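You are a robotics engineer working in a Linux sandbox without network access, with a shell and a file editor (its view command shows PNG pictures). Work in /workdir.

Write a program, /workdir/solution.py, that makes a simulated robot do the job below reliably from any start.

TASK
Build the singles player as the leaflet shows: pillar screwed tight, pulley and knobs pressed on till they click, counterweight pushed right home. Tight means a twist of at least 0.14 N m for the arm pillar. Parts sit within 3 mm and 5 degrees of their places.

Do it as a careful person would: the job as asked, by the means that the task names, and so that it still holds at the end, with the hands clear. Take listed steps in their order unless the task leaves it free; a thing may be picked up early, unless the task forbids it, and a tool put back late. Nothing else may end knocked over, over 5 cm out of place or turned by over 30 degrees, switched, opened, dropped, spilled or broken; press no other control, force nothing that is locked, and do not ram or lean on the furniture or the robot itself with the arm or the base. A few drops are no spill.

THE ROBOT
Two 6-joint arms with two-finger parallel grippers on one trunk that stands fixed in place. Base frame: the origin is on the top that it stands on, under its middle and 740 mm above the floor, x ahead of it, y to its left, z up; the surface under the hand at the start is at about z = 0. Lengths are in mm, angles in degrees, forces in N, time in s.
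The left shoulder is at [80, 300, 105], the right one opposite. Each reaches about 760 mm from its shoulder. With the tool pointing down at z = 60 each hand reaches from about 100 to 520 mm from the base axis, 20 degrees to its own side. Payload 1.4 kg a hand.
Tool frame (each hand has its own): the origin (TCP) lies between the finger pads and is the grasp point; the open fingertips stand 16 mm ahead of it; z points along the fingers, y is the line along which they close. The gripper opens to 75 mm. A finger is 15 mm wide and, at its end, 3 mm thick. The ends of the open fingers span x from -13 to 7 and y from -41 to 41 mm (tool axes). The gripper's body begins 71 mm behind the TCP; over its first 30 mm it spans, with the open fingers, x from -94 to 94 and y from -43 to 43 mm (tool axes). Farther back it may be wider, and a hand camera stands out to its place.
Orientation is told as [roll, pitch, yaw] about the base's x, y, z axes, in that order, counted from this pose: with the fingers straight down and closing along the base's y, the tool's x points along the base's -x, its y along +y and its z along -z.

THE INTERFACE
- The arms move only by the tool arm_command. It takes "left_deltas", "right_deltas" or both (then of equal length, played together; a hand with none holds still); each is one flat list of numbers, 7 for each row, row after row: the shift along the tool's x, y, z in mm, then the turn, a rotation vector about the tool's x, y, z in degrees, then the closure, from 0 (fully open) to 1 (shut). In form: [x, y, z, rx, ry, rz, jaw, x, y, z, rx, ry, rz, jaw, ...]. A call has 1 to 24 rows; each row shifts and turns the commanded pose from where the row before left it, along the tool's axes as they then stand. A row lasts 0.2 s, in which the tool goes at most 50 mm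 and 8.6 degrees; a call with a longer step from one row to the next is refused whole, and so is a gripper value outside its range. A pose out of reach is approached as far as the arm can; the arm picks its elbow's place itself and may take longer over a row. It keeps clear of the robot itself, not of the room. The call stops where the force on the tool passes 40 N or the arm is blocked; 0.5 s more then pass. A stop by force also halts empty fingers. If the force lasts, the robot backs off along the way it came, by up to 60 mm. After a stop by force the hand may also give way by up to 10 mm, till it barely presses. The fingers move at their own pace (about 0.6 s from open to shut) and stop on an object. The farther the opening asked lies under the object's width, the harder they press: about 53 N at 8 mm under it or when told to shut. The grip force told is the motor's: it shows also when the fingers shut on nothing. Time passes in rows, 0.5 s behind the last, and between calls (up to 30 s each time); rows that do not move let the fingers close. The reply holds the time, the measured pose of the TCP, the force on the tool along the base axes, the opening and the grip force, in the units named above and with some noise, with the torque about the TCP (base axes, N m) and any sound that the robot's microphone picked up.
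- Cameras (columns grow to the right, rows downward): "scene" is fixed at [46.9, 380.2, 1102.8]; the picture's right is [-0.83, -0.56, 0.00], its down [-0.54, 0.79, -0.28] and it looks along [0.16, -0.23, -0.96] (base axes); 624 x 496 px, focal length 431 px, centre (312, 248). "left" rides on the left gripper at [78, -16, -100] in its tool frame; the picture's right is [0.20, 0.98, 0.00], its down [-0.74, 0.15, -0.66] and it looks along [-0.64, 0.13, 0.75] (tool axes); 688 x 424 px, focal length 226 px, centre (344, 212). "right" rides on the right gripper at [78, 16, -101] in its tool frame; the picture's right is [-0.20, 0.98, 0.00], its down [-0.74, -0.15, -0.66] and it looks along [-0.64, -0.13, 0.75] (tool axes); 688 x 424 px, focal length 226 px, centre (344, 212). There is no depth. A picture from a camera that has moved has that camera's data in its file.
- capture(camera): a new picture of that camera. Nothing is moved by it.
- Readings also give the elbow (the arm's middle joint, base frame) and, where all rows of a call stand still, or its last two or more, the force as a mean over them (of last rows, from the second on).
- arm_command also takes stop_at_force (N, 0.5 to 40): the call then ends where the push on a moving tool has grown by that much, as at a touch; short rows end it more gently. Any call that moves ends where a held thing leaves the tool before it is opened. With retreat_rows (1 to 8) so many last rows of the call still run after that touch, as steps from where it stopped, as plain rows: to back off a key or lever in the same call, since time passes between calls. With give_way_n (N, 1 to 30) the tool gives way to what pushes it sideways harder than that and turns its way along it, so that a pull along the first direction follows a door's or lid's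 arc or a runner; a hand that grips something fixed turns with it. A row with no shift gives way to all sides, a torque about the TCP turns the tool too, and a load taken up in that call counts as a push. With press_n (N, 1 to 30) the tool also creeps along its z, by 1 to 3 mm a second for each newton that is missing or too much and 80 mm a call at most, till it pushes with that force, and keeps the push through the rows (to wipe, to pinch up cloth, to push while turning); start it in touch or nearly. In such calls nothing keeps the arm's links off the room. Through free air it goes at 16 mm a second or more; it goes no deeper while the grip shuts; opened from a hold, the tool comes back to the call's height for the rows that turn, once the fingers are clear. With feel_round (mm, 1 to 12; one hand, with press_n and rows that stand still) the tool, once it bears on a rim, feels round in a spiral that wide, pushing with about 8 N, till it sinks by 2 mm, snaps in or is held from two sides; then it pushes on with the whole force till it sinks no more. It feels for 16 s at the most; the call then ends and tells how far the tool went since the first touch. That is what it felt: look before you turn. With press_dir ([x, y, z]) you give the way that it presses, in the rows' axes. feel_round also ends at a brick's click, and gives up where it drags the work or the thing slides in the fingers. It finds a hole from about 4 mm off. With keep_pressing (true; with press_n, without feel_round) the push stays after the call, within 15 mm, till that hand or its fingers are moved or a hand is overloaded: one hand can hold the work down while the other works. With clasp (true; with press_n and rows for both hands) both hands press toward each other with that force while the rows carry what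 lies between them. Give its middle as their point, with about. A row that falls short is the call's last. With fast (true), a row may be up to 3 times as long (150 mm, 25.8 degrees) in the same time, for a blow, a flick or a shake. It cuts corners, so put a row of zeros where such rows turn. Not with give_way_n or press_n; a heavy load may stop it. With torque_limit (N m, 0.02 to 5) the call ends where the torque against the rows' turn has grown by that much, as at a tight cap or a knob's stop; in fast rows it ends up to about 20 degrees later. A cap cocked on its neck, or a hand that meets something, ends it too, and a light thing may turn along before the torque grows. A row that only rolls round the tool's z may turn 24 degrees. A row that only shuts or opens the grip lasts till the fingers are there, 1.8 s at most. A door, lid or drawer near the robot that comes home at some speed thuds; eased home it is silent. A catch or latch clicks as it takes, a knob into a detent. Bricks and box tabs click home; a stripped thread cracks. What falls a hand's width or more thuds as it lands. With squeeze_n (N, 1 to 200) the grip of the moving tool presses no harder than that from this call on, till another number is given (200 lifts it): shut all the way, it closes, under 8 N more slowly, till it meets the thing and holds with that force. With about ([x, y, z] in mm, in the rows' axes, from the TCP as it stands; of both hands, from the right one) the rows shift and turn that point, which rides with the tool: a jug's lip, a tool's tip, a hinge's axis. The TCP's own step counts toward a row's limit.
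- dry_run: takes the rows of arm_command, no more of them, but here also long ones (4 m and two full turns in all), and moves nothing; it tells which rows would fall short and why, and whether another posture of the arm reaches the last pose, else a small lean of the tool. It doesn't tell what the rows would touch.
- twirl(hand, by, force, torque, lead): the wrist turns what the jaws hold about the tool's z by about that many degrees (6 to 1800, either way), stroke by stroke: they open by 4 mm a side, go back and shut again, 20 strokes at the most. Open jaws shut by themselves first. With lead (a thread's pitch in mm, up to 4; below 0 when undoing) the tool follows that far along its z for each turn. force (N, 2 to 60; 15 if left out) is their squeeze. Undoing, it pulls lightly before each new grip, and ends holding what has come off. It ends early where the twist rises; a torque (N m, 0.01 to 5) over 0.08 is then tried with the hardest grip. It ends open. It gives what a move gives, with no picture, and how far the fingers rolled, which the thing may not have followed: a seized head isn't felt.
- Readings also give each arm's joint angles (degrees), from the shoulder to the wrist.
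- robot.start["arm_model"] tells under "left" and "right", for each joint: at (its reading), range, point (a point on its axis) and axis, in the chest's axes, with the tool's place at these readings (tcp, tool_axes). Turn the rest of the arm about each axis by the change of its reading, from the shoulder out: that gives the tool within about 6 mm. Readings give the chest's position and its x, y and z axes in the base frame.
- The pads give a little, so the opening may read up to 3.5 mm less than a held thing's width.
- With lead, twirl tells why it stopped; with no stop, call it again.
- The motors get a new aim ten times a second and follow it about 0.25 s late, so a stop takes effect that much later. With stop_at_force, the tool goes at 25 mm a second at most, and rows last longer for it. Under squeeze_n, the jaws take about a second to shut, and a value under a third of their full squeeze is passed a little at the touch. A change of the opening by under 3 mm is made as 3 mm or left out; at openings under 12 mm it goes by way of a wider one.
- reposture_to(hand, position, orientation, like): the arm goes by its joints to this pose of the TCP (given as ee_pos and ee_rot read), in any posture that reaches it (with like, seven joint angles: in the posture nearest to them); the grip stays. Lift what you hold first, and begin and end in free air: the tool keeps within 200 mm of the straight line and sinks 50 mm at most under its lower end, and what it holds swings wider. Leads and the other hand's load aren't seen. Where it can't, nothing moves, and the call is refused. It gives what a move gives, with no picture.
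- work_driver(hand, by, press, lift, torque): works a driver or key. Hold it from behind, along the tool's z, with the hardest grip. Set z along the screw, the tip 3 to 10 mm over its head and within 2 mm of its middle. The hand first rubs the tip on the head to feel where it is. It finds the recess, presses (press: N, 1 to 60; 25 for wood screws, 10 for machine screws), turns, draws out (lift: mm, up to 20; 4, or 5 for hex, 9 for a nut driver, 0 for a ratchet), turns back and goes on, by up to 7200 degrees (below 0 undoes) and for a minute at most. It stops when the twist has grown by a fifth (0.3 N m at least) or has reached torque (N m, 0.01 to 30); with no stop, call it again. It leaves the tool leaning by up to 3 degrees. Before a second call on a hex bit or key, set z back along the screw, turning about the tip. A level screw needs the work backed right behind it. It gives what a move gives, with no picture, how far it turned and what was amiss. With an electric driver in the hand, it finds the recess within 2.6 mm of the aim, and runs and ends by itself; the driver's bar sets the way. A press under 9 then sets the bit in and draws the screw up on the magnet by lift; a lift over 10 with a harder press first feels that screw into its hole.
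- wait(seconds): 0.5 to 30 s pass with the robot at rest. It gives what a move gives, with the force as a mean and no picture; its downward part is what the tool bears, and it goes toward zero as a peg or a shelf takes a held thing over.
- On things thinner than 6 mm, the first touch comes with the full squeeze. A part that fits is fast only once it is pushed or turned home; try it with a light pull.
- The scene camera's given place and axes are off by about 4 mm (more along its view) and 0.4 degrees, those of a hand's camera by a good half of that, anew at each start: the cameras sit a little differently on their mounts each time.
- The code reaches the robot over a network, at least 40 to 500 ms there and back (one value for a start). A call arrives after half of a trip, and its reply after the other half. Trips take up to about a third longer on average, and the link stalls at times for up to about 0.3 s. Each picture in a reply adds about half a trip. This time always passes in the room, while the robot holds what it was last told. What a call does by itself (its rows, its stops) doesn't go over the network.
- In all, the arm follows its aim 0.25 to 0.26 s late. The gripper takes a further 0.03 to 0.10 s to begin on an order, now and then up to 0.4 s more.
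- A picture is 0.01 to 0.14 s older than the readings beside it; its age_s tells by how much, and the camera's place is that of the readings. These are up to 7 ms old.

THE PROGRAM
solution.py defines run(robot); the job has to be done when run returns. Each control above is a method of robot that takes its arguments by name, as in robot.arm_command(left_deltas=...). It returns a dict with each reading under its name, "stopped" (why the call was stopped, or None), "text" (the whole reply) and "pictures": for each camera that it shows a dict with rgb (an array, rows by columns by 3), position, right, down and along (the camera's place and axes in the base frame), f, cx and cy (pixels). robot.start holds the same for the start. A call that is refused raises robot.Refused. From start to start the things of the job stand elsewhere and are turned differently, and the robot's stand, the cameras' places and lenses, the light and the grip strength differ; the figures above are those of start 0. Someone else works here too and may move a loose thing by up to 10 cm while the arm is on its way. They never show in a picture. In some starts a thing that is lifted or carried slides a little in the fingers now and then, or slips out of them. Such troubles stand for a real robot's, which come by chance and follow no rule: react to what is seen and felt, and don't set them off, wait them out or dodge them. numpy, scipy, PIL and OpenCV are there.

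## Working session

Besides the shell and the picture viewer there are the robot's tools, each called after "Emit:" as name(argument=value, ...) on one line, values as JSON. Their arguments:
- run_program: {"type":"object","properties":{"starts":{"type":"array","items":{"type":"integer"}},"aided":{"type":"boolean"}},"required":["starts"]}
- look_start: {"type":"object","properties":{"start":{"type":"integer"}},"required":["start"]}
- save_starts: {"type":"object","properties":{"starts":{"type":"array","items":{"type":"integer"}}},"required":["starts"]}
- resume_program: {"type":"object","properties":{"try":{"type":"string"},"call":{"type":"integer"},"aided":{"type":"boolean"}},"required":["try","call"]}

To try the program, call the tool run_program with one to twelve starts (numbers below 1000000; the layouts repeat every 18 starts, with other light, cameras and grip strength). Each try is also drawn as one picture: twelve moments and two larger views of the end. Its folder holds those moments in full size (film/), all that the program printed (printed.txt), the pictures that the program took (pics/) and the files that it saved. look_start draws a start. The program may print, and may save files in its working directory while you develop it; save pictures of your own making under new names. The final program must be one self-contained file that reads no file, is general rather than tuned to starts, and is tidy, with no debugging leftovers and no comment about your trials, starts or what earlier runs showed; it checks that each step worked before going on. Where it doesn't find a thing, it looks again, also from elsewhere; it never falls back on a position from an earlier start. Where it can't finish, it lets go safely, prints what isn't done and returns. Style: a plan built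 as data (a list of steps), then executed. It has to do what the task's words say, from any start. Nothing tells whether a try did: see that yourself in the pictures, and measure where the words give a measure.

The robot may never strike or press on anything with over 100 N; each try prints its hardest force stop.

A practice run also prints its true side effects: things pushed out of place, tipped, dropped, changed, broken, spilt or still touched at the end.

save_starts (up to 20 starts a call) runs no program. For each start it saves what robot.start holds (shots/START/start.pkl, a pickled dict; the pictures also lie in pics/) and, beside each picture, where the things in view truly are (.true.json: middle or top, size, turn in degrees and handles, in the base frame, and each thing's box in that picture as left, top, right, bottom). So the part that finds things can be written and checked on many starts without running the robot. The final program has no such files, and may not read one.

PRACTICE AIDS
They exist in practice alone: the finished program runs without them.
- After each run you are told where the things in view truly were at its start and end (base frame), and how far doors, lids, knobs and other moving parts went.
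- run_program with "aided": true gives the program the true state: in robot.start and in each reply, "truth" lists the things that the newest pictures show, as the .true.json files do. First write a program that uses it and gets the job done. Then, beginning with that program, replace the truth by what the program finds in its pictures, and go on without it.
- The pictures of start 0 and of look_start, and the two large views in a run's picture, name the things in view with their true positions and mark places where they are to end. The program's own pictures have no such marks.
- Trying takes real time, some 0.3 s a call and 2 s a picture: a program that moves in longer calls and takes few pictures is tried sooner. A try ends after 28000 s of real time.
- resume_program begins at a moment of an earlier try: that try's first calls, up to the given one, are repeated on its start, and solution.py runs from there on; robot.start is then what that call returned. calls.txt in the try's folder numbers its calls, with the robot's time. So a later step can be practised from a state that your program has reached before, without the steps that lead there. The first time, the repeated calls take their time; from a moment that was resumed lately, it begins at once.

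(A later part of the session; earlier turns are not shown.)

```bash
cd /workdir; sed -n '/built 7/,/TROUBLE/p' runs/022_start46/log.txt | cut -c1-200 | head -30; echo; sed -n '/built 4/,/nowhere/p' runs/022_start49/log.txt | cut -c1-220 | head -24; echo; head -20 runs/022_start57/log.txt | cut -c1-200 | tail -8; grep -E "bearing" runs/022_start57/log.txt | cut -c1-200 | head -12
```

```text
== checkpoint 504: built 7
[532 t852] plan arm rest right final cost [0.1 0.3] q [ 17.  19. 101.  37.  95.  16.] [ 73.  49.  43.  66.  77. -29.]
[535 t865] study rest merit [0.83 0.74] change [ 2.5  0.1  0.   0.   0.  -2.3] at [ 450. -185.   28.] 0  TRUE [450.0, -185.0, 32.0] yaw -90.0 tilt 0
[540 t871] grasp right lean 22 width -0.2 miss [ 0.2 -0.2  1.3 -0.3  0.1  0. ]
[542 t872]   held sup 0.71 115 slid [-0.8 -0.7  0.1  0.   0.   0. ] 
[545 t880]   held sup 0.65 81 slid [-13.   -1.5   9.6   1.5  24.    1.7]  TRUE rel[-5.5  3.8 28. ] yaw 16.0 tilt 1
[545 t880]   seat sup [0.57] [ 3.1 -1.7 -1.4  0.1 -0.2  0. ]
    [549] creep 16.2 True short 16.3 lateral [ 0.4 -0.4 -0.4] rot [-0.9  0.3  0.3]
[550 t887]   held sup 0.68 73 slid [-6.  -0.8  1.8  1.5 24.   1.7]  TRUE rel[ 1.2  9.1 15. ] yaw 19.0 tilt 24
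[550 t887]   seat sup [0.57] [-1.8  2.   0.   0.4 -0.4 -0.1]
    [560] creep 9.2 False short 11.8 lateral [-0.1 -0.8  0.1] rot [-0.3 -3.3  0.1]
   [562] arm_command press_n=8 feel_round=9 : the right tool went since the first touch: [-1.2, 4.6, 0.0] | stopped in row 3 (right hand): it sank and bears again, or is held from two sides; the comma
    [564] push 4 short -0.4 miss [-13.2  -7.1  14.4  -0.1  -1.2  -0.9] f [-2. -6. -1.] 
[564 t905] enter -0.4 of 11.7
[568 t909]   seat sup [0.6] [-1.1  1.3 -0.1  0.2 -0.1 -0.5]
[568 t909] check rest merit [0.23 0.11] GONE fast False  TRUE rel[-12.4 -20.3 -10. ] yaw 12.0 tilt 67 plinth [306.0, 195.0] -164.0
[568 t909] TROUBLE arm rest the arm rest is not in its place
== checkpoint 1302: built 7
== checkpoint 1302: built 7
== checkpoint 1302: built 7
[1310 t1245] plan volume knob left final cost [0.3 0.3] q [61. 46. 65. 40. 89.  1.] [ -4. -30. 141.  55.  62. -59.]
[1312 t1251] study knob merit [0.85 0.84] change [ 1.6 -0.6  0.   0.   0.   0. ] at [ 316. -186.   17.] 0  TRUE [315.0, -185.0, 17.0] yaw -90.0 tilt 0
[1320 t1260] grasp left lean 30 width -1.7 miss [-0.3  0.7  0.2  1.8 -0.1 -0.3]
[1322 t1262]   held sup 0.78 97 slid [-0.6  0.  -0.3  0.   0.   0. ] 
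[1325 t1269]   held sup 0.81 97 slid [-0.5  0.3 -0.2  0.  -0.1  0. ]  TRUE rel[ 6.6 -4.5 21. ] yaw -90.0 tilt 1
[1325 t1269]   seat sup [0.73] [-3.9  2.6  0.2  0.2  0.  -0.1]
    [1328] creep 14.5 True short 13.9 lateral [-0.2  0.2  0.1] rot [0.  0.3 0.2]
[1329 t1272]   held sup 0.81 97 slid [-0.5  0.3 -0.2  0.  -0.1  0. ]  TRUE rel[-0.9 -1.4 15. ] yaw -90.0 tilt 1
[1329 t1272]   seat sup [0.73] [ 0.5  0.5  0.1  0.2 -0.1 -0.1]
    [1334] creep 7.5 True short 7.8 lateral [-0.6  1.1  0.3] rot [1.2 0.8 0.2]

== checkpoint 245: built 4
[245 t459] plan spoked platter left final cost [0. 0.] q [-45.  34.  82.  57.  93.  49.] [  6.   0. 113.  58.  87.   1.]
[247 t465] study platter merit [0.76 0.65] change [-2.3  2.   0.   0.   0.   0.2] at [367. 569.  13.] 0  TRUE [368.0, 565.0, 13.0] yaw 89.0 tilt 0
[252 t472] grasp left lean 8 width -0.5 miss [ 0.1 -1.3 -0.3 -0.2  0.   0.2]
[254 t473]   held sup 0.64 890 slid [ 0.3  0.8 -0.6  0.  -0.2  0. ] 
   [255] arm_command : stopped in row 24 (left hand): the held thing left the tool; the commanded pose is now the measured one | STOPPED stopped in row 24 (left hand): the held thing left the tool; the commanded pose is 
[255 t480] TROUBLE spoked platter the left arm was stopped on its way
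[258 t482]   seat sup [0.6] [-0.3 -0.2 -0.5 -0.1  0.4  0.1]
[258 t482] check platter merit [0.28 0.27] GONE fast False  TRUE rel[5.  7.8 7. ] yaw -16.0 tilt 18 plinth [358.0, 252.0] -11.0
[258 t482] TROUBLE spoked platter the spoked platter is not in its place
[268 t508] find spoked platter 4 0.29 [339. 236.  51.] 0  TRUE rel[5.  7.8 7. ] yaw -16.0 tilt 18
[304 t606] find spoked platter 14 0.19 [475. 272.  51.] 0  TRUE rel[5.  7.8 7. ] yaw -16.0 tilt 18
[345 t736] find spoked platter 14 0.28 [432. 282.  51.] 0  TRUE rel[5.  7.8 7. ] yaw -16.0 tilt 18
[345 t736] find tone arm 14 0.78 [417.  60.  19.] 0  TRUE [359.0, 56.0, 19.0] yaw -90.0 tilt 0
[345 t736] find singles adapter 14 0.86 [149.  71.   7.] 0  TRUE [152.0, 73.0, 7.0] yaw -145.0 tilt 0
[345 t736] find volume knob 14 0.84 [316. -92.  17.] 0  TRUE [316.0, -89.0, 17.0] yaw -90.0 tilt 0
[345 t736] find speed knob 14 0.84 [417. -91.  17.] 0  TRUE [416.0, -89.0, 17.0] yaw 135.0 tilt 0
[345 t736] find arm rest 14 0.72 [452. -91.  28.] 0  TRUE [451.0, -89.0, 32.0] yaw -90.0 tilt 0
[345 t736] find counterweight 14 0.69 [356. -22.  23.] 90  TRUE [356.0, -19.0, 23.0] yaw -90.0 tilt 90
[345 t736] find arm pillar 14 0.7 [482. -37.  21.] 90  TRUE [479.0, -46.0, 21.0] yaw 91.0 tilt 90
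[345 t736] TROUBLE spoked platter the spoked platter is nowhere to be seen
== checkpoint 437: built 4
[448 t1064] plan singles adapter left final cost [0. 0.] q [ 69.  -1. 129.  42.  87.   0.] [  6.   0. 111.  60.  87.   1.]
[452 t1078] study adapter merit [0.83 0.77] change [ 1.9 -2.1  0.   0.   0.   0. ] at [152.  72.   7.] 0  TRUE [152.0, 73.0, 7.0] yaw -145.0 tilt 0

gauge [ 0.   -0.28  0.    0.    0.   -0.21] [-0.4  0.2  0.1  0.7 -1.4  3.1  0.4  0.1  0.5  4.2  4.9 -0.3  0.1 -0.6] [ 0.   0.4 -0.3 -1.2  0.3 -1.3  0.5  0.1  0.6 -4.8  0.2  1.2 -0.2 -0.7]
== checkpoint 81: built 0
[81 t242] TROUBLE brass bearing no hand can get at the brass bearing
[91 t293] find brass bearing 3 0.73 [140. 357.   9.] 19  TRUE [141.0, 356.0, 10.0] yaw -169.0 tilt 22
[91 t293] TROUBLE brass bearing no hand can get at the brass bearing
[100 t317] find brass bearing 4 0.78 [139. 359.   9.] 20  TRUE [141.0, 356.0, 10.0] yaw -169.0 tilt 22
[100 t317] TROUBLE brass bearing no hand can get at the brass bearing
[112 t353] find brass bearing 4 0.83 [140. 357.   9.] 18  TRUE [141.0, 356.0, 10.0] yaw -169.0 tilt 22
[81 t242] find brass bearing 32 0.77 [140. 357.  10.] 22  TRUE [141.0, 356.0, 10.0] yaw -169.0 tilt 22
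[81 t242] TROUBLE brass bearing no hand can get at the brass bearing
[91 t293] find brass bearing 3 0.73 [140. 357.   9.] 19  TRUE [141.0, 356.0, 10.0] yaw -169.0 tilt 22
[91 t293] TROUBLE brass bearing no hand can get at the brass bearing
[100 t317] find brass bearing 4 0.78 [139. 359.   9.] 20  TRUE [141.0, 356.0, 10.0] yaw -169.0 tilt 22
[100 t317] TROUBLE brass bearing no hand can get at the brass bearing
[112 t353] find brass bearing 4 0.83 [140. 357.   9.] 18  TRUE [141.0, 356.0, 10.0] yaw -169.0 tilt 22
[112 t353] TROUBLE brass bearing no hand can get at the brass bearing
FAILED brass bearing no hand can get at the brass bearing
```

```bash
cd /workdir; ls; wc -l src/*.py; cat build.sh; ls dev; ls runs | tail -30
```

```text
__pycache__
build.sh
dev
pics
runs
shots
solution.py
src
start0
   275 src/a_geom.py
   135 src/b_kit.py
   204 src/c_sight.py
   314 src/d_arm.py
   295 src/e_cell.py
   192 src/f_find.py
   222 src/g_plan.py
   412 src/h_job.py
  2049 total
#!/bin/bash
# usage: build.sh [dev add-on files]
cd /workdir; cat src/[a-z]_*.py > dev/sol.py; cat dev/sol.py "$@" > solution.py; cat dev/sol.py dev/hook.py > dev/solh.py; python3 -m py_compile solution.py; wc -l dev/sol.py
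ba.py
cal_014_start1.pkl
cal_014_start2.pkl
ch.py
ci.py
cj.py
ck.py
cl.py
crop.py
d1.py
d2.py
d3.py
d4.py
d5.py
d6.py
d7.py
d8.py
d9.py
dc.py
dc2.py
dc3.py
dc4.py
de.py
de2.py
de3.py
de4.py
de5.py
de6.py
de7.py
dims.py
dl.py
dm.py
dn.py
dq.py
ds
ds.py
dt.py
dt.sh
dt2.py
dt3.py
du.py
dv.py
dw.py
e1.py
ed.py
h_job_old.py
hook.py
jl.py
k1.py
k2.py
k3.py
kin.py
lg.py
lib0.py
lib1.py
log.py
opt.py
pl.py
prep
prof.py
pv.py
pz.py
r1.py
r2.py
r3.py
r4.py
r5.py
rect.py
rp.py
s1.py
s10.py
s2.py
s3.py
s4.py
s5.py
s6.py
s7.py
s8.py
s9.py
scenes0.png
scenes1.png
scenes2.png
sheet.py
sol.py
solh.py
sols
st.py
survey.py
t1.py
t10.py
t11.py
t2.py
t3.py
t4.py
t5.py
t6.py
t7.py
t8.py
t9.py
tr.py
v.png
v2.png
vis1.py
why.py
why2.py
x1.py
x2.py
x3.py
x4.py
x5.pkl
x5.py
x6.pkl
x6.py
x7.pkl
x8.pkl
017_start30
017_start31
017_start32
017_start33
017_start34
017_start35
018_start3
019_start3
020_start36
020_start37
020_start38
020_start40
020_start41
020_start42
020_start43
020_start44
020_start45
021_start3
022_start46
022_start47
022_start48
022_start49
022_start50
022_start51
022_start52
022_start53
022_start54
022_start55
022_start56
022_start57
```

```bash
cd /workdir; cat src/a_geom.py src/b_kit.py
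```

```text
"""Builds the singles player from its kit, with two soft arms that work by sight and feel.

The arms first calibrate themselves on the plinth and the mat and find the parts by fitting
models to their pictures. Then they work through PLAN, one part after the other.
Lengths are in mm and angles in degrees; a pose is a 4 x 4 matrix.
"""
import copy
import itertools
import re
from collections import namedtuple
from contextlib import suppress
from dataclasses import dataclass, replace
from operator import attrgetter

import cv2
import numpy as np
from scipy.optimize import least_squares, linprog
from scipy.spatial import ConvexHull
from scipy.spatial.transform import Rotation


class Trouble(Exception):
    """A move did not work out as it was meant to."""


class Adrift(Trouble):
    """The plinth has been moved."""


class Astray(Trouble):
    """A part is not where, or not as, it was thought to be."""


# ---------------------------------------------------------------- poses and solids

EYE = np.eye(4)
UP = np.array([0., 0., 1.])


def shift(x=0., y=0., z=0.):
    T = EYE.copy()
    T[:3, 3] = x, y, z
    return T


def turn(i, j, angle):
    T = EYE.copy()
    T[i, i] = T[j, j] = np.cos(np.radians(angle))
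    T[j, i] = np.sin(np.radians(angle))
    T[i, j] = -T[j, i]
    return T


def rx(angle):
    return turn(1, 2, angle)


def ry(angle):
    return turn(2, 0, angle)


def rz(angle):
    return turn(0, 1, angle)


def twist(v):
    """The pose that a shift and a rotation vector make."""
    T = shift(*v[:3])
    T[:3, :3] = cv2.Rodrigues(np.radians(np.asarray(v[3:], float)))[0]
    return T


def untwist(T):
    w = np.array([T[2, 1] - T[1, 2], T[0, 2] - T[2, 0], T[1, 0] - T[0, 1]]) / 2
    sine = norm(w)
    angle = np.degrees(np.arctan2(sine, (np.trace(T) - 2) / 2))
    return np.r_[T[:3, 3], w * angle / max(sine, 1e-12)]


def inv(T):
    out = EYE.copy()
    out[:3, :3] = T[:3, :3].T
    out[:3, 3] = -T[:3, 3] @ T[:3, :3]
    return out


def move(T, points):
    return np.asarray(points) @ T[:3, :3].T + T[:3, 3]


def unmove(T, points):
    return (points - T[:3, 3]) @ T[:3, :3]


def norm(v):
    return np.sqrt(np.einsum('...i,...i', v, v))


def unit(v):
    return v / np.maximum(norm(v), 1e-12)[..., None]


def angle_between(a, b):
    return np.degrees(np.arccos(np.clip(unit(a) @ unit(b), -1, 1)))


def heading(v):
    return np.degrees(np.arctan2(v[1], v[0]))


def levelled(X, z):
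    """The pose X set upright at height z."""
    return shift(X[0, 3], X[1, 3], z) @ rz(heading(X[:, 0]))


def untilted(X):
    """The turn of X, with its steepest axis set plumb."""
    steepest = X[:3, np.argmax(abs(X[2, :3]))]
    axis = np.cross(steepest * np.sign(steepest[2]), UP)
    return twist(np.r_[0, 0, 0, unit(axis) * np.degrees(np.arcsin(norm(axis)))]) @ shift(*-X[:3, 3]) @ X


def dotted(lines, step):
    """Points along straight lines, and the lines' direction at each."""
    points, ways = [np.zeros((0, 3))], [np.zeros((0, 3))]
    for a, b in lines:
        a, b = np.asarray(a, float), np.asarray(b, float)
        n = max(1, int(norm(b - a) / step))
        points.append(a + (np.arange(n)[:, None] + .5) / n * (b - a))
        ways.append(np.tile(unit(b - a), (n, 1)))
    return np.vstack(points), np.vstack(ways)


def loop(corners):
    return list(zip(corners, corners[1:] + corners[:1]))


def circle(radius, z, n):
    a = np.arange(n) * 2 * np.pi / n
    return np.c_[radius * np.cos(a), radius * np.sin(a), z + 0 * a]


class Solid:
    """A convex body, or a ring if it has a bore along its own z; `at` places it, and `lines` show on it."""

    def __init__(self, corners, at=EYE, bore=0., colour=None, lines=(), step=1.2):
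        corners = np.asarray(corners, float)
        hull = ConvexHull(corners)
        self.at, self.bore, self.colour = at, bore, colour
        self.corners = corners[hull.vertices]
        self.planes = hull.equations[np.unique(hull.equations.round(3), axis=0, return_index=True)[1]]
        self.middle = (corners.min(0) + corners.max(0)) / 2
        self.centre, self.radius = move(at, self.middle), norm(corners - self.middle).max()
        creases = [corners[np.delete(face, k)] for i, face in enumerate(hull.simplices)
                   for k, j in enumerate(hull.neighbors[i])
                   if i < j and hull.equations[i, :3] @ hull.equations[j, :3] < .999]
        self.dots = np.vstack([self.corners, dotted(creases, max(3.5, self.radius / 12))[0]])
        self.rims = dotted(lines, step)

    def moved(self, T):
        other = copy.copy(self)
        other.at, other.centre = T @ self.at, move(T, self.centre)
        return other

    def gap(self, points):
        """How far each point lies outside, at least."""
        p = unmove(self.at, points)
        gaps = (p @ self.planes[:, :3].T + self.planes[:, 3]).max(-1)
        return np.maximum(gaps, self.bore - norm(p[..., :2])) if self.bore else gaps

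    def hides(self, eye, points, grow=0.):
        """Which points this body screens from the eye."""
        eye = unmove(self.at, eye)
        rays = unmove(self.at, points) - eye
        far = norm(rays)
        rays /= far[:, None]
        to = self.middle - eye
        near = np.flatnonzero(to @ to - (rays @ to) ** 2 < (self.radius + grow) ** 2)
        hidden = np.zeros(len(points), bool)
        if len(near):
            rays = rays[near]
            slope = rays @ self.planes[:, :3].T
            meet = (grow - .05 - self.planes[:, :3] @ eye - self.planes[:, 3]) / (slope + 1e-12)
            enter = np.where(slope < 0, meet, 0).max(1)
            leave = np.minimum(np.where(slope >= 0, meet, 1e9).min(1), far[near] - .3)
            widest = np.maximum(*(norm((eye + rays * t[:, None])[:, :2]) for t in (enter, leave)))
            hidden[near] = (enter < leave) & (widest >= self.bore - grow)
        return hidden

    def limbs(self, eye):
        """The lines of the outline that depend on where it is seen from."""
        return []

    def edges(self, eye):
        points, ways = dotted(self.limbs(unmove(self.at, eye)), 1.2)
        return (move(self.at, np.vstack([self.rims[0], points])),
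                np.vstack([self.rims[1], ways]) @ self.at[:3, :3].T)


class Lathe(Solid):
    """A turned body, given by (radius, z) pairs; marks are further circles that show."""

    def __init__(self, profile, marks=(), **more):
        widest = max(r for r, _ in profile)
        sides = 12 if widest < 5 else 24 if widest < 50 else 48
        super().__init__(np.vstack([circle(r, z, sides) for r, z in profile]), **more)
        self.profile = profile
        rims = np.vstack([circle(r, z, int(14 + 24 * np.sqrt(max(r - 2, 0)))) for r, z in [*profile, *marks]])
        self.rims = rims, unit(np.cross(UP, rims))
        if self.bore:
            self.dots = np.vstack([self.dots, *(circle(self.bore, z, 48) for _, z in profile)])

    def limbs(self, eye):
        lines = []
        for (r0, z0), (r1, z1) in zip(self.profile, self.profile[1:]):
            cosine = (r0 + (r1 - r0) * (eye[2] - z0) / (z1 - z0)) / max(norm(eye[:2]), 1e-6)
            if abs(cosine) < 1 and z1 - z0 > 2.5:
                for side in (1, -1):
                    T = rz(heading(eye) + side * np.degrees(np.arccos(cosine)))
                    lines.append(move(T, [(r0, 0, z0), (r1, 0, z1)]))
        return lines


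class Box(Solid):
    """A box whose upright edges may be rounded; marks are further lines that show."""

    def __init__(self, low, high, rounded=0., marks=(), **more):
        (x0, y0, z0), (x1, y1, z1) = low, high
        self.rounded, self.span = rounded, (z0, z1)
        self.posts = np.array([(x1, y1), (x0, y1), (x0, y0), (x1, y0)]) - rounded * np.array(
            [(1, 1), (-1, 1), (-1, -1), (1, -1)])
        ring = [post + rounded * np.array([np.cos(a), np.sin(a)]) for i, post in enumerate(self.posts)
                for a in (i + np.linspace(0, 1, 4 if rounded else 1)) * np.pi / 2]
        lines = [line for z in self.span for line in loop([(*p, z) for p in ring])]
        uprights = [] if rounded else [((*p, z0), (*p, z1)) for p in ring]
        super().__init__([(*p, z) for p in ring for z in self.span], lines=[*lines, *uprights, *marks], **more)

    def limbs(self, eye):
        lines = []
        for (i, post), side in itertools.product(enumerate(self.posts if self.rounded else []), (1, -1)):
            away = eye[:2] - post
            a = np.radians(heading(away)) + side * np.arccos(min(1, self.rounded / norm(away)))
            if (a - i * np.pi / 2) % (2 * np.pi) < np.pi / 2:
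                lines.append([(*(post + self.rounded * np.array([np.cos(a), np.sin(a)])), z) for z in self.span])
        return lines


def placed(solids, T):
    return [solid.moved(T) for solid in solids]


def dots_of(solids):
    return np.vstack([move(solid.at, solid.dots) for solid in solids])


class Obstacles:
    """Solids that stand on the table, gathered for quick questions about the room between them."""

    def __init__(self, solids):
        self.solids = solids
        self.centres = np.array([s.centre for s in solids])
        self.radii = np.array([s.radius for s in solids])
        self.dots = [move(s.at, s.dots) for s in solids]

    def room(self, movers, enough, hopeless=0.):
        """The least gap to the moving solids; it counts no further than `enough`."""
        least = enough
        for mover in movers:
            dots = move(mover.at, mover.dots)
            for i in np.flatnonzero(mover.gap(self.centres) - self.radii < least):
                if self.solids[i].gap(mover.centre) - mover.radius < least:
                    least = min(least, self.solids[i].gap(dots).min(), mover.gap(self.dots[i]).min())
                    if least < hopeless:
                        return least
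        return least


# ---------------------------------------------------------------- the kit and the leaflet's steps

MAT_TOP, CRADLE_BED, PLINTH_TOP = 8., 11., 46.
TABLE_END = 600.    # how far the table reaches to either side of the mat's middle
SPINDLE, IDLER_POST, MOTOR = shift(-38.1, 5.1), shift(-68.8, 36), shift(-87.2, 54.4)
STUD, SOCKET = shift(100.3, 58.3), shift(100.4, -32)
VOLUME_SHAFT, SPEED_SHAFT = shift(45, -84.1), shift(-112.2, -86.3)


def rod(radius, z0, z1, **more):
    return Lathe([(radius, z0), (radius, z1)], **more)


def ring(radius, bore, height, **more):
    return rod(radius, 0, height, bore=bore, marks=[(bore, 0), (bore, height)], **more)


def frame(x, y, z):
    return loop([(x, y, z), (-x, y, z), (-x, -y, z), (x, -y, z)])


def fork(x, y, top, gap, floor):
    """A black bar with a slot across its top."""
    outline = [(x, 0), (x, top), (gap, top), (gap, floor), (-gap, floor), (-gap, top), (-x, top), (-x, 0)]
    front, back = ([(a, side, z) for a, z in outline] for side in (y, -y))
    blocks = ((-x, x), (0, floor), [*loop(front), *loop(back), *zip(front, back)]), *(
        ((side * gap, side * x), (floor, top), []) for side in (1, -1))
    return [Solid(list(itertools.product(xs, (-y, y), zs)), lines=lines, colour='black') for xs, zs, lines in blocks]


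PLINTH = [Box((-135, -107.9, -30.4), (135, 107.9, 0), 7.5, step=3, colour='brown'),
          rod(3.5, 0, 46.5, at=SPINDLE), rod(3, 0, 18.3, at=IDLER_POST),
          rod(2.5, 0, 12.5, at=MOTOR), rod(7.6, 0, 1, at=MOTOR),
          rod(4.1, 0, 12.8, at=STUD), rod(16, 0, 1.1, at=STUD),
          rod(3, 0, 9.9, at=VOLUME_SHAFT), rod(3, 0, 10, at=SPEED_SHAFT),
          Box((-12.2, -10.25, 0), (12.2, 10.25, 11.7), 2, frame(8.4, 6.3, 11.7), at=SOCKET)]
MAT = [Box((-155, -410, -8), (155, 410, 0), 20, step=6, colour='blue')]
CRADLE = [Box((-14, -15, 0), (14, 15, 6), at=shift(y=-275))]
LEAFLET = [Solid([(x, y, z) for x, z in ((0, 0), (135, 265), (193, 0)) for y in (-210, 210)], colour='white')]
TABLE = Box((-70, -900, -40), (900, 900, 0), step=100)
STAND = [rod(49, 0, 45), rod(38, 45, 115), Solid(np.vstack([circle(24, 100, 8), circle(30, 650, 8) - (190, 0, 0)])),
         *(Box((23, y - 101, 0), (97, y + 101, 12), step=100) for y in (300, -300))]


@dataclass(eq=False)
class Part:
    """A loose part. Its own frame has z along its bore or post, and its foot at z = 0."""
    name: str
    solids: list            # the fingers take the first of them
    band: tuple             # the stretch of z where they may take it
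    folds: int = 0          # how many ways round it fits; 0 for any
    sides: tuple = ()       # if it is not round: the turns about z from which it can be taken
    two_faced: bool = False  # the same either way up
    spare: float = 1.7      # how far the fingertips stay above its underside

    def width(self, side):
        return np.ptp(move(rz(-side), self.solids[0].corners)[:, 1])

    def lowest(self, X):
        return min(move(X @ solid.at, solid.corners)[:, 2].min() for solid in self.solids)

    def middle(self, X):
        return move(X, self.solids[0].middle)

    def yaws(self, attitude, step):
        """The turns about the upright, so far apart, that make a difference to the part in that attitude."""
        if abs(attitude[2, 2]) < .5:
            return range(0, 180 if self.two_faced else 360, step)
        return range(0, 360 // self.folds if self.folds else 1, step)

    def attitudes(self):
        """The ways in which it may come to rest, upright first."""
        ways = [EYE, ry(90)] + [ry(180)] * (not self.two_faced) + [ry(-90), rx(90)] * bool(self.folds)
        extents = [np.ptp(dots_of(placed(self.solids, way)), axis=0) for way in ways]
        return [way for way, size in zip(ways, extents) if way is EYE or size[2] < 2 * size.min()]


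ALONG_TUBE = shift(0, 0, 12) @ rx(-90)
PIVOT_TO_WEIGHT, WEIGHT_LENGTH = 27., 18.3      # the first from the pivot's front to the seated weight's
BEARING = Part('brass bearing', [Lathe([(13.45, 0), (13.9, .45), (13.9, 9.55), (13.45, 10)], [(3.9, 0), (3.9, 10)],
                                       colour='yellow')], (0, 10), two_faced=True)
HUB = Part('platter hub', [rod(26, 0, 10, marks=[(4, 0)], colour='black'),
                           Lathe([(15.1, 10), (15.1, 18.5), (13.6, 20)], [(3.7, 20)], colour='black')], (0, 10))
PULLEY = Part('motor pulley', [Lathe([(8, 0), (8, 14.85), (7.25, 16)], [(3.3, 0)], colour='yellow')], (0, 16))
IDLER = Part('idler wheel', [rod(17, 0, 17.2, marks=[(3.8, 0), (3.8, 17.2)], colour='orange')], (0, 17),
             two_faced=True)
PLATTER = Part('spoked platter', [ring(24.9, 15.7, 10, colour='grey'), ring(86, 64.6, 10, colour='grey'),
                                  *(Box((24, -7.5, 1), (64.6, 7.5, 9), step=2.5, at=rz(a), colour='grey')
                                    for a in (45, 135, 225, 315))],
               (0, 10), folds=4, sides=(0, 90, 180, 270), two_faced=True)
ADAPTER = Part('singles adapter', [Lathe([(18.5, 0), (18.5, 9.9), (15.1, 14.4)], [(3.7, 14.4), (3.7, 0)],
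                                         colour='yellow')], (0, 10))
PILLAR = Part('arm pillar', [Lathe([(13.2, 0), (13.2, 29), (12.2, 30)], [(4.5, 0)], colour='grey'),
                             Lathe([(3, 30), (3, 52.7), (1.8, 54)], colour='grey')], (6, 30))
REST = Part('arm rest', fork(7.8, 5.7, 48, 5.6, 39.2), (18, 39), folds=2, sides=(0, 90, 180, 270))
TONE_ARM = Part('tone arm', [rod(11.9, 0, 22, marks=[(4, 22)], colour='black'),
                             rod(4.55, -124.8, -8, at=ALONG_TUBE, colour='grey'),
                             rod(7, 10, 15.6, at=ALONG_TUBE, colour='black'),
                             rod(4.3, 15.6, 41.1, at=ALONG_TUBE, colour='grey'),
                             Box((-8.9, -156.3, 13), (8.9, -124.8, 16.6), colour='black'),
                             Box((-6.4, -154.2, 0), (6.4, -133.5, 13), colour='red'),
                             Box((8.9, -146.4, 14.6), (21.1, -141.7, 15.8), colour='black')],
                (0, 22), folds=1, sides=(90, 270, 65, 115, 245, 295))
WEIGHT = Part('counterweight', [rod(11.6, 0, WEIGHT_LENGTH, marks=[(5.3, 0), (5.3, WEIGHT_LENGTH)], colour='black')],
              (0, 18), two_faced=True, spare=6)
VOLUME_KNOB = Part('volume knob', [rod(14.1, 0, 18, marks=[(4, 0)], colour='cream')], (0, 18))
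SPEED_KNOB = Part('speed knob', [rod(10.2, 0, 18, marks=[(4, 0)], colour='red')], (0, 18))


@dataclass(eq=False)
class Step:
    part: Part
    how: str            # 'slip' on, 'press' on, 'click' on, 'screw' on, or 'squeeze' on from behind
    seat: np.ndarray    # where it ends, in the plinth's frame
    travel: float       # how far it slides along its own z from the first touch to its seat
    stiff: float = 0.   # the last stretch of that way, which takes more than a light push


PLAN = [
    Step(BEARING, 'press', SPINDLE, 46.5, 39),
    Step(HUB, 'slip', SPINDLE @ shift(z=10), 36.5),
    Step(PULLEY, 'click', MOTOR @ shift(z=2), 10.5, 3.5),
    Step(IDLER, 'slip', IDLER_POST, 18.3),
    Step(PLATTER, 'slip', SPINDLE @ shift(z=20), 10),
    Step(ADAPTER, 'slip', SPINDLE @ shift(z=30), 16.5),
    Step(PILLAR, 'screw', STUD @ shift(z=2), 10.8, 4.2),
    Step(REST, 'slip', SOCKET, 11.7),
    Step(TONE_ARM, 'slip', STUD @ shift(z=32), 24),
    Step(WEIGHT, 'squeeze', STUD @ shift(z=32) @ ALONG_TUBE @ shift(z=15.6), 25.7, 19),
    Step(VOLUME_KNOB, 'click', VOLUME_SHAFT, 10, 3.5),
    Step(SPEED_KNOB, 'click', SPEED_SHAFT, 10, 3.5),
]
PARTS = [step.part for step in PLAN]
```

```bash
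cd /workdir; cat src/h_job.py
```

```text
# ---------------------------------------------------------------- taking parts and fitting them

THREAD = 1080.      # how far the pillar turns till it is down


def lined_up(part, X, goal):
    """Of all the poses in which the part would look as at `goal`, the one nearest to X."""
    if part.two_faced and X[:3, 2] @ goal[:3, 2] < 0:
        goal = goal @ shift(z=2 * part.solids[0].middle[2]) @ rx(180)
    M = inv(goal) @ X
    yaw = heading((M[0, 0] + M[1, 1], M[1, 0] - M[0, 1]))
    return goal @ rz(np.round(yaw * part.folds / 360) * 360 / part.folds if part.folds else yaw)


def offset(part, X, goal):
    """How the part at X is shifted and turned from the goal, along the goal's axes."""
    return untwist(inv(goal) @ lined_up(part, goal, X))


class Builder(Finder):
    def __init__(self, robot):
        super().__init__(robot)
        self.taken = None       # the hold on the part in hand, as it was when the fingers shut
        self.held = None        # that hold as last seen
        self.fast = False       # whether the present step's part has clicked, is tight or is squeezed home
        self.last_at = None     # where that part was last
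        self.shunned = []       # poses of the tool at which something went wrong

    # Looking closely

    def inspect(self, view, part, screens=()):
        """Measures how the part sits in the fingers; it takes plain evidence to believe that it has slid or swung."""
        T = self.held.arm.tool(view.q)

        def refit(X, spread, rounds=COARSE, swell=.005):
            return fit([view], part.solids, X, spread, T, rounds, screens, swell)

        was = T @ inv(self.held.grip)
        seen = refit(was, (2, 1, 2, .1, .1, .1), COARSE if self.held is self.taken else COARSE[4:], .022)
        slid = refit(was, (8, 1.5, 8, .1, .1, .1))
        seen = slid if slid.support > seen.support + .05 else seen
        starts = [seen.pose] + [T @ shift(z=slide) @ ry(swing) @ inv(self.taken.grip)
                                for slide in (0, 7) for swing in (-20, 0, 20) if seen.support < .6]
        swung = max((refit(X, (6, 1.5, 6, 2, 8, 2)) for X in starts), key=SUPPORT)
        seen = swung if swung.support > seen.support + .1 else seen
        if seen.support < .25:
            raise Trouble(f'the {part.name} is not to be seen in the fingers')
        self.held = replace(self.held, grip=inv(seen.pose) @ T)
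        return seen

    def sight_seat(self, view, step, screens):
        """The step's seat as this picture tells it."""
        model = PLINTH + placed(self.assembly(), inv(self.plinth))
        about = self.plinth @ shift(*step.seat[:3, 3])
        seen = fit([view], model, self.plinth, (5, 5, 4, 1, 1, 1.5), about, screens=screens)
        if seen.support < .52:
            seen = max(seen, *(fit([view], model, shift(*way * 9) @ self.plinth, (6, 6, 4, 1, 1, 4), about, screens=screens)
                               for way in circle(1, 0, 6)), key=SUPPORT)
        if seen.support < .42:
            raise Adrift('the plinth is not where it was')
        if norm(move(seen.pose @ inv(self.plinth), about[:3, 3])[:2] - about[:2, 3]) > 3.5:
            self.plinth = levelled(seen.pose, PLINTH_TOP)
        return seen.pose @ step.seat

    def sight_both(self, step):
        """Sees the part in hand and its seat in one picture. Gives the tool's pose that would seat it, and the seat."""
        arm, part = self.held.arm, step.part
        view = self.look(arm)
        self.inspect(view, part, placed(PLINTH, self.plinth) + self.assembly())
        seat = self.sight_seat(view, step, placed(self.load(part), arm.tool()))
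        return self.aim_for(part, seat), seat

    def check(self, step, arm):
        """Looks at the part on its post or in its socket. Gives its pose and its seat's."""
        part, view = step.part, self.look(arm)
        seat = self.sight_seat(view, step, placed(part.solids, self.loose[part]))
        screens = placed(PLINTH[:1] + placed(self.assembly(), inv(self.plinth)), seat @ inv(step.seat))
        finds = []
        for short in np.arange(0, step.travel, 4):
            seen = fit([view], part.solids, seat @ shift(z=short), (.8, .8, 4, 1, 1, 3), seat @ shift(z=short),
                       screens=screens, swell=.01)
            finds.append(Find(self.rated([view], part, seen, screens), seen.pose, seen.support))
        merit, X, _ = max(finds, key=MERIT)
        if merit < .42:
            raise Astray(f'the {part.name} is not in its place')
        self.loose[part] = self.plinth @ step.seat @ inv(seat) @ X
        return X, seat

    # Taking and putting

    def load(self, part):
        return placed(part.solids, inv(self.held.grip))

    def aim_for(self, part, X):
        """The tool's pose that brings the held part to X, or to a pose as good."""
        arm, grip = self.held.arm, self.held.grip
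        return lined_up(part, arm.tool() @ inv(grip), X) @ grip

    def reach(self, arm, T, load=()):
        q = arm.solve(T, .5)
        if q is None:
            raise Trouble(f'the {arm.name} arm cannot reach there')
        self.park(self.other(arm))
        self.travel(arm, q, load)

    def hover(self, hold, height=HOVER):
        """Brings the open hand over a hold."""
        hold.arm.jaw = hold.opening
        self.reach(hold.arm, shift(z=height) @ hold.tool)

    def descend(self, arm, goal):
        """Lowers the open fingers round a part."""
        arm.glide(shift(z=12) @ goal, 12)
        arm.glide(goal, 5)
        if arm.tool()[2, 3] - goal[2, 3] > 4:
            raise Trouble('the fingers have come down on something')
        arm.settle(goal, 1.3)

    def withdraw(self, arm, height=HOVER):
        """Lifts the hand straight up, as far as it can."""
        for share in (1, .7, .4):
            path = arm.straight(shift(z=height * share) @ arm.tool(), step=12)
            if path:
                return arm.drive(path)

    def grasp(self, part, hold):
        arm = hold.arm
        self.descend(arm, hold.tool)
        miss = untwist(inv(hold.tool) @ arm.tool())
        arm.grip(0, squeeze_n=200)
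        if not -5 < arm.width - hold.width < 2.5:
            raise Trouble(f'the {part.name} is not rightly between the fingers')
        self.taken = self.held = replace(hold, grip=hold.grip @ shift(miss[0], 0, miss[2]))
        del self.loose[part]

    def pick(self, part, hold):
        """Takes the part up, unless a close look shows that it lies otherwise than was planned for."""
        arm = hold.arm
        self.hover(hold)
        self.study(self.look(arm), part)
        change = offset(part, self.loose[part], hold.pose)
        if norm(change[:3]) > 9 or norm(change[3:]) > 11:
            return False
        self.grasp(part, replace(hold, pose=hold.pose @ twist(change)))
        if not self.withdraw(arm):
            raise Trouble(f'the {part.name} did not come up')
        self.inspect(self.look(arm), part)
        return True

    def let_go(self, part, X):
        """Opens the fingers and draws the hand back, leaving the part at X."""
        arm, width = self.held.arm, self.held.width
        self.loose[part], self.taken, self.held = X, None, None
        arm.grip(width + SLACK)
        self.withdraw(arm)

    def put_down(self, part, hold):
        arm = hold.arm
        self.reach(arm, shift(z=HOVER) @ hold.tool, self.load(part))
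        self.inspect(self.look(arm), part)
        goal = self.aim_for(part, hold.pose)
        arm.glide(shift(z=6) @ goal, 12)
        arm.settle(shift(z=6) @ goal, 1.5)
        arm.push(goal, -UP, 3, 3)
        arm.ease()
        X = arm.tool() @ inv(self.held.grip)
        self.let_go(part, self.laid(part, untilted(squared(part, X) if X[2, 2] < .7 else X), part.middle(X)))
        self.study(self.look(arm), part)

    # Fitting

    def offer(self, step, aside):
        """Brings the part to just short of where it first touches. Gives the tool's goal and the way to it."""
        arm = self.held.arm
        goal, seat = self.sight_both(step)
        way, aside = -seat[:3, 2], shift(*seat[:3, :2] @ aside)
        arm.glide(shift(*-way * (step.travel + 8.5)) @ aside @ goal, 6)
        arm.creep(aside @ goal, way, step.travel + 4.5)
        return aside @ self.sight_both(step)[0], way

    def enter(self, step, goal, way):
        """Lets the part find its post or socket under a light push. Gives how far it stays short of its seat."""
        arm = self.held.arm
        free = arm.creep(goal, way, step.travel - 2.5)
        if step.how == 'squeeze':
            arm.push(shift(*-way * (step.stiff - 3)) @ goal, way, 3.5)
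            arm.ease()
            return (self.sight_both(step)[0] - arm.tool())[:3, 3] @ way
        short = arm.push(goal, way, 4) if free else step.travel
        if short > (step.travel + step.stiff) / 2:
            arm.ease()
            arm.send([arm.aim] * 3, press_n=8, press_dir=(way @ arm.tool()[:3, :3]).tolist(), feel_round=9)
            arm.recentre()
            short = arm.push(goal, way, 4)
        return short

    def press(self, step, goal, way):
        """Pushes the part home. Gives how far it stays short."""
        arm = self.held.arm
        short = arm.push(goal, way, 12 if step.how == 'slip' else 30, 9 if step.how == 'click' else 2)
        self.fast = arm.snapped
        return short

    def insert(self, step):
        """Sets the part in hand, which is near its seat, on its post or into its socket and lets it go."""
        arm, part = self.held.arm, step.part
        for aside in ((0, 0), (0, 0), (0, 1.5), (0, -1.5), (1.5, 0), (-1.5, 0)):
            goal, way = self.offer(step, aside)
            short = self.enter(step, goal, way)
            entered = short < (step.travel + step.stiff) / 2
            if entered and (step.how in ('press', 'click') or step.how == 'slip' and short > 1.5):
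                short = self.press(step, goal, way)
                entered = short < (4 if step.how == 'slip' else step.travel - 4)
            arm.ease()
            if entered:
                return self.let_go(part, self.plinth @ step.seat @ shift(z=max(short, 0)))
            arm.glide(shift(*-way * (step.travel + 8 - short)) @ arm.tool(), 4, 0 * way)
        raise Trouble(f'the {part.name} does not go on')

    def reseat(self, step):
        """Takes hold of a part that is not quite in its seat, and pushes it home or sets it on anew."""
        part, hold = step.part, self.seating(step)
        self.hover(hold, step.travel + STANDOFF)
        X, seat = self.check(step, hold.arm)
        self.grasp(part, replace(hold, pose=lined_up(part, hold.pose, X)))
        hold.arm.heard = ''
        short = self.press(step, self.aim_for(part, seat), -seat[:3, 2])
        self.fast = self.fast or short < 1      # a part that is down and yields no more has clicked before
        hold.arm.ease()
        if step.how == 'slip' and short > 2:
            self.withdraw(hold.arm, step.travel + 8 - short)
            return self.insert(step)
        self.let_go(part, self.plinth @ step.seat @ shift(z=max(short, 0)))

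    def stroke(self, hold, seat, span, squeeze, torque, pace):
        """Grips the pillar and turns it by the span, or till the twist rises by that torque. Gives how far it got."""
        arm = hold.arm
        arc = [arm.solve(seat @ rz(-angle) @ hold.grip, .3) for angle in np.linspace(0, span, int(span / pace) + 1)]
        if any(q is None for q in arc):
            raise Trouble(f'the {arm.name} arm cannot turn there')
        arm.settle(seat @ hold.grip, 1.5)
        arm.grip(0, squeeze_n=squeeze)
        if abs(arm.width - hold.width + 1) > 4:
            raise Trouble('the pillar is not between the fingers')
        stopped = not arm.drive(arc[1:], arm.strain_for(-3 * UP), torque_limit=torque)
        back = np.argmin(norm(np.array(arc) - arm.q))
        arm.ease()
        arm.grip(hold.width + 8, squeeze_n=200)
        arm.drive(arc[back::-1][::int(8 / pace)] + arc[:1])
        return back * span / (len(arc) - 1), stopped

    def screw(self, step):
        """Runs the pillar down with a light grip, tightens it with a firm one, and tries whether it is tight."""
        stroke = Planner(self, step).strokes()
        hold, span, turned, self.fast = stroke[0], 10 * (len(stroke) - 1), 0, False
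        self.hover(hold, 24)
        seat = shift(z=3) @ self.check(step, hold.arm)[1]
        self.descend(hold.arm, seat @ hold.grip)
        while not self.fast and turned < 2 * THREAD:
            angle, stopped = self.stroke(hold, seat, span, 15, .1, 8)
            turned += max(angle, 30)
            if stopped or turned > THREAD + 60:
                turned += self.stroke(hold, seat, min(span, 45), 200, .3, 2.5)[0]
                angle, stopped = self.stroke(hold, seat, min(span, 25), 200, .17, 2.5)
                self.fast = stopped and angle < 15
        hold.arm.grip(hold.width + SLACK)
        self.withdraw(hold.arm)

    def squeeze(self, step):
        """Pushes the weight home between the fingers, the other one bearing on the tone arm's pivot."""
        part = step.part
        planned = np.clip(offset(part, self.loose[part], self.plinth @ step.seat)[2], 0, step.travel - 2)
        hold = Planner(self, step, self.shunned).pinch(planned)
        arm = hold.arm
        self.hover(hold, 30)
        X, seat = self.check(step, arm)
        short, home = offset(part, X, seat)[2], PIVOT_TO_WEIGHT + WEIGHT_LENGTH

        def astride(gap):
            return seat @ shift(z=(gap + planned) / 2) @ hold.grip

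        self.descend(arm, astride(short))
        for gap in np.linspace(short, 0, 5)[1:]:
            arm.jaw = home + gap - 2
            arm.glide(astride(gap), 3, np.zeros(3))
        arm.grip(0, squeeze_n=45)
        self.fast = abs(arm.width - home + 1.5) < 2.5
        arm.grip(home + SLACK, squeeze_n=200)
        self.withdraw(arm)

    # The course of a step

    def seating(self, step):
        return min(Planner(self, step, self.shunned).seatings().values(), key=COST)

    def on_post(self, step, X):
        miss = offset(step.part, X, self.plinth @ step.seat)
        return norm(miss[:2]) < 5 and -4 < miss[2] < step.travel + 1

    def bring(self, step):
        """Carries the part to its seat, or to where it can be taken in a way that suits the seat."""
        part = step.part
        take, put, final = Planner(self, step, self.shunned).next_carry(self.loose[part])
        if not self.pick(part, take):
            return
        self.fast, take.arm.heard = False, ''
        if final:
            self.reach(put.arm, put.pose @ shift(z=step.travel + STANDOFF) @ put.grip, self.load(part))
            self.insert(step)
        else:
            self.put_down(part, put)

    def finish(self, step):
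        """Checks the part in its seat and does what it still needs. Tells whether it needed nothing."""
        part, place = step.part, step.part.middle(self.plinth @ step.seat)
        arm = min(self.arms, key=lambda arm: norm(arm.tool()[:3, 3] - place))
        if norm(arm.tool()[:3, 3] - place) > 110:
            hold = self.seating(step)
            arm = hold.arm
            self.hover(hold, max(HOVER, step.travel + STANDOFF))
        miss = offset(part, *self.check(step, arm))
        if abs(miss[5]) < 3.5 and (miss[2] < 3 if self.fast else miss[2] < 2 and step.how in ('slip', 'press')):
            return True
        {'screw': self.screw, 'squeeze': self.squeeze}.get(step.how, self.reseat)(step)
        return False

    def recover(self, step, trouble):
        """Gets the hands free again after trouble; a part that is still held goes back to where it was."""
        part = step.part
        arm = max(self.arms, key=lambda arm: abs(arm.q - PARKED).max())
        if isinstance(trouble, Astray):
            self.loose.pop(part, None)
        else:
            self.shunned.append(arm.tool())
        if self.held and abs(arm.width - self.held.width) > 7:
            self.last_at, self.taken, self.held = arm.tool()[:3, 3], None, None
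            if norm(self.last_at - (self.plinth @ step.seat)[:3, 3]) < 70:
                self.loose[part] = self.plinth @ step.seat
        if not self.held:
            arm.grip(max(arm.width + SLACK * SNUG, arm.jaw), squeeze_n=200)
        if arm.tool()[2, 3] < 140 and not self.withdraw(arm) and arm.stopped:
            raise Trouble(f'the {arm.name} arm was stopped as it drew back')
        if isinstance(trouble, Adrift):
            self.refind_plinth()
        if self.held:
            self.put_down(part, Planner(self, step).way_out(self.taken))

    def advance(self, step):
        """Does the next thing that the step needs. Tells whether the step is done."""
        part = step.part
        if part not in self.loose:
            self.seek([part], self.last_at)
        if part not in self.loose:
            self.loose = {}
            self.seek([other for other in PARTS if all(other is not done.part for done in self.built)])
        if part not in self.loose:
            raise Astray(f'the {part.name} is nowhere to be seen')
        self.last_at = part.middle(self.loose[part])
        if self.on_post(step, self.loose[part]):
            return self.finish(step)
        self.bring(step)
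        return False

    def carry_out(self, step):
        """Works at a step till it is done; it gives up after too much trouble, or the same trouble too often."""
        troubles, pending, self.fast, self.shunned, self.last_at = [], None, False, [], None
        for _ in range(24):
            try:
                if pending:
                    self.recover(step, pending)
                    if troubles.count(str(pending)) > 3:
                        break
                pending = None
                if self.advance(step):
                    del self.loose[step.part]
                    self.built.append(step)
                    return
            except Trouble as trouble:
                troubles, pending = [*troubles, str(trouble)], trouble
        raise Trouble(troubles[-1] if troubles else f'the {step.part.name} does not seat')

    def prepare(self):
        self.get_bearings()
        self.calibrate()
        self.seek(PARTS, known=self.views)

    def clear_hands(self):
        """Sets down what may still be held, and draws both arms back."""
        if self.held:
            arm = self.held.arm
            with suppress(Trouble):
                arm.push(shift(z=-arm.tool()[2, 3]) @ arm.tool(), -UP, 3)
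            arm.grip(self.held.opening)
            self.withdraw(arm)
        for arm in self.arms:
            with suppress(Trouble):
                self.park(arm)


def run(robot):
    builder = Builder(robot)
    try:
        builder.prepare()
        for step in PLAN:
            builder.carry_out(step)
    except (Trouble, robot.Refused) as trouble:
        left = ', '.join(step.part.name for step in PLAN if step not in builder.built)
        print(f'Stopped, as {trouble}. Not fitted: {left}.')
    if builder.leaflet is not None:
        builder.clear_hands()
```

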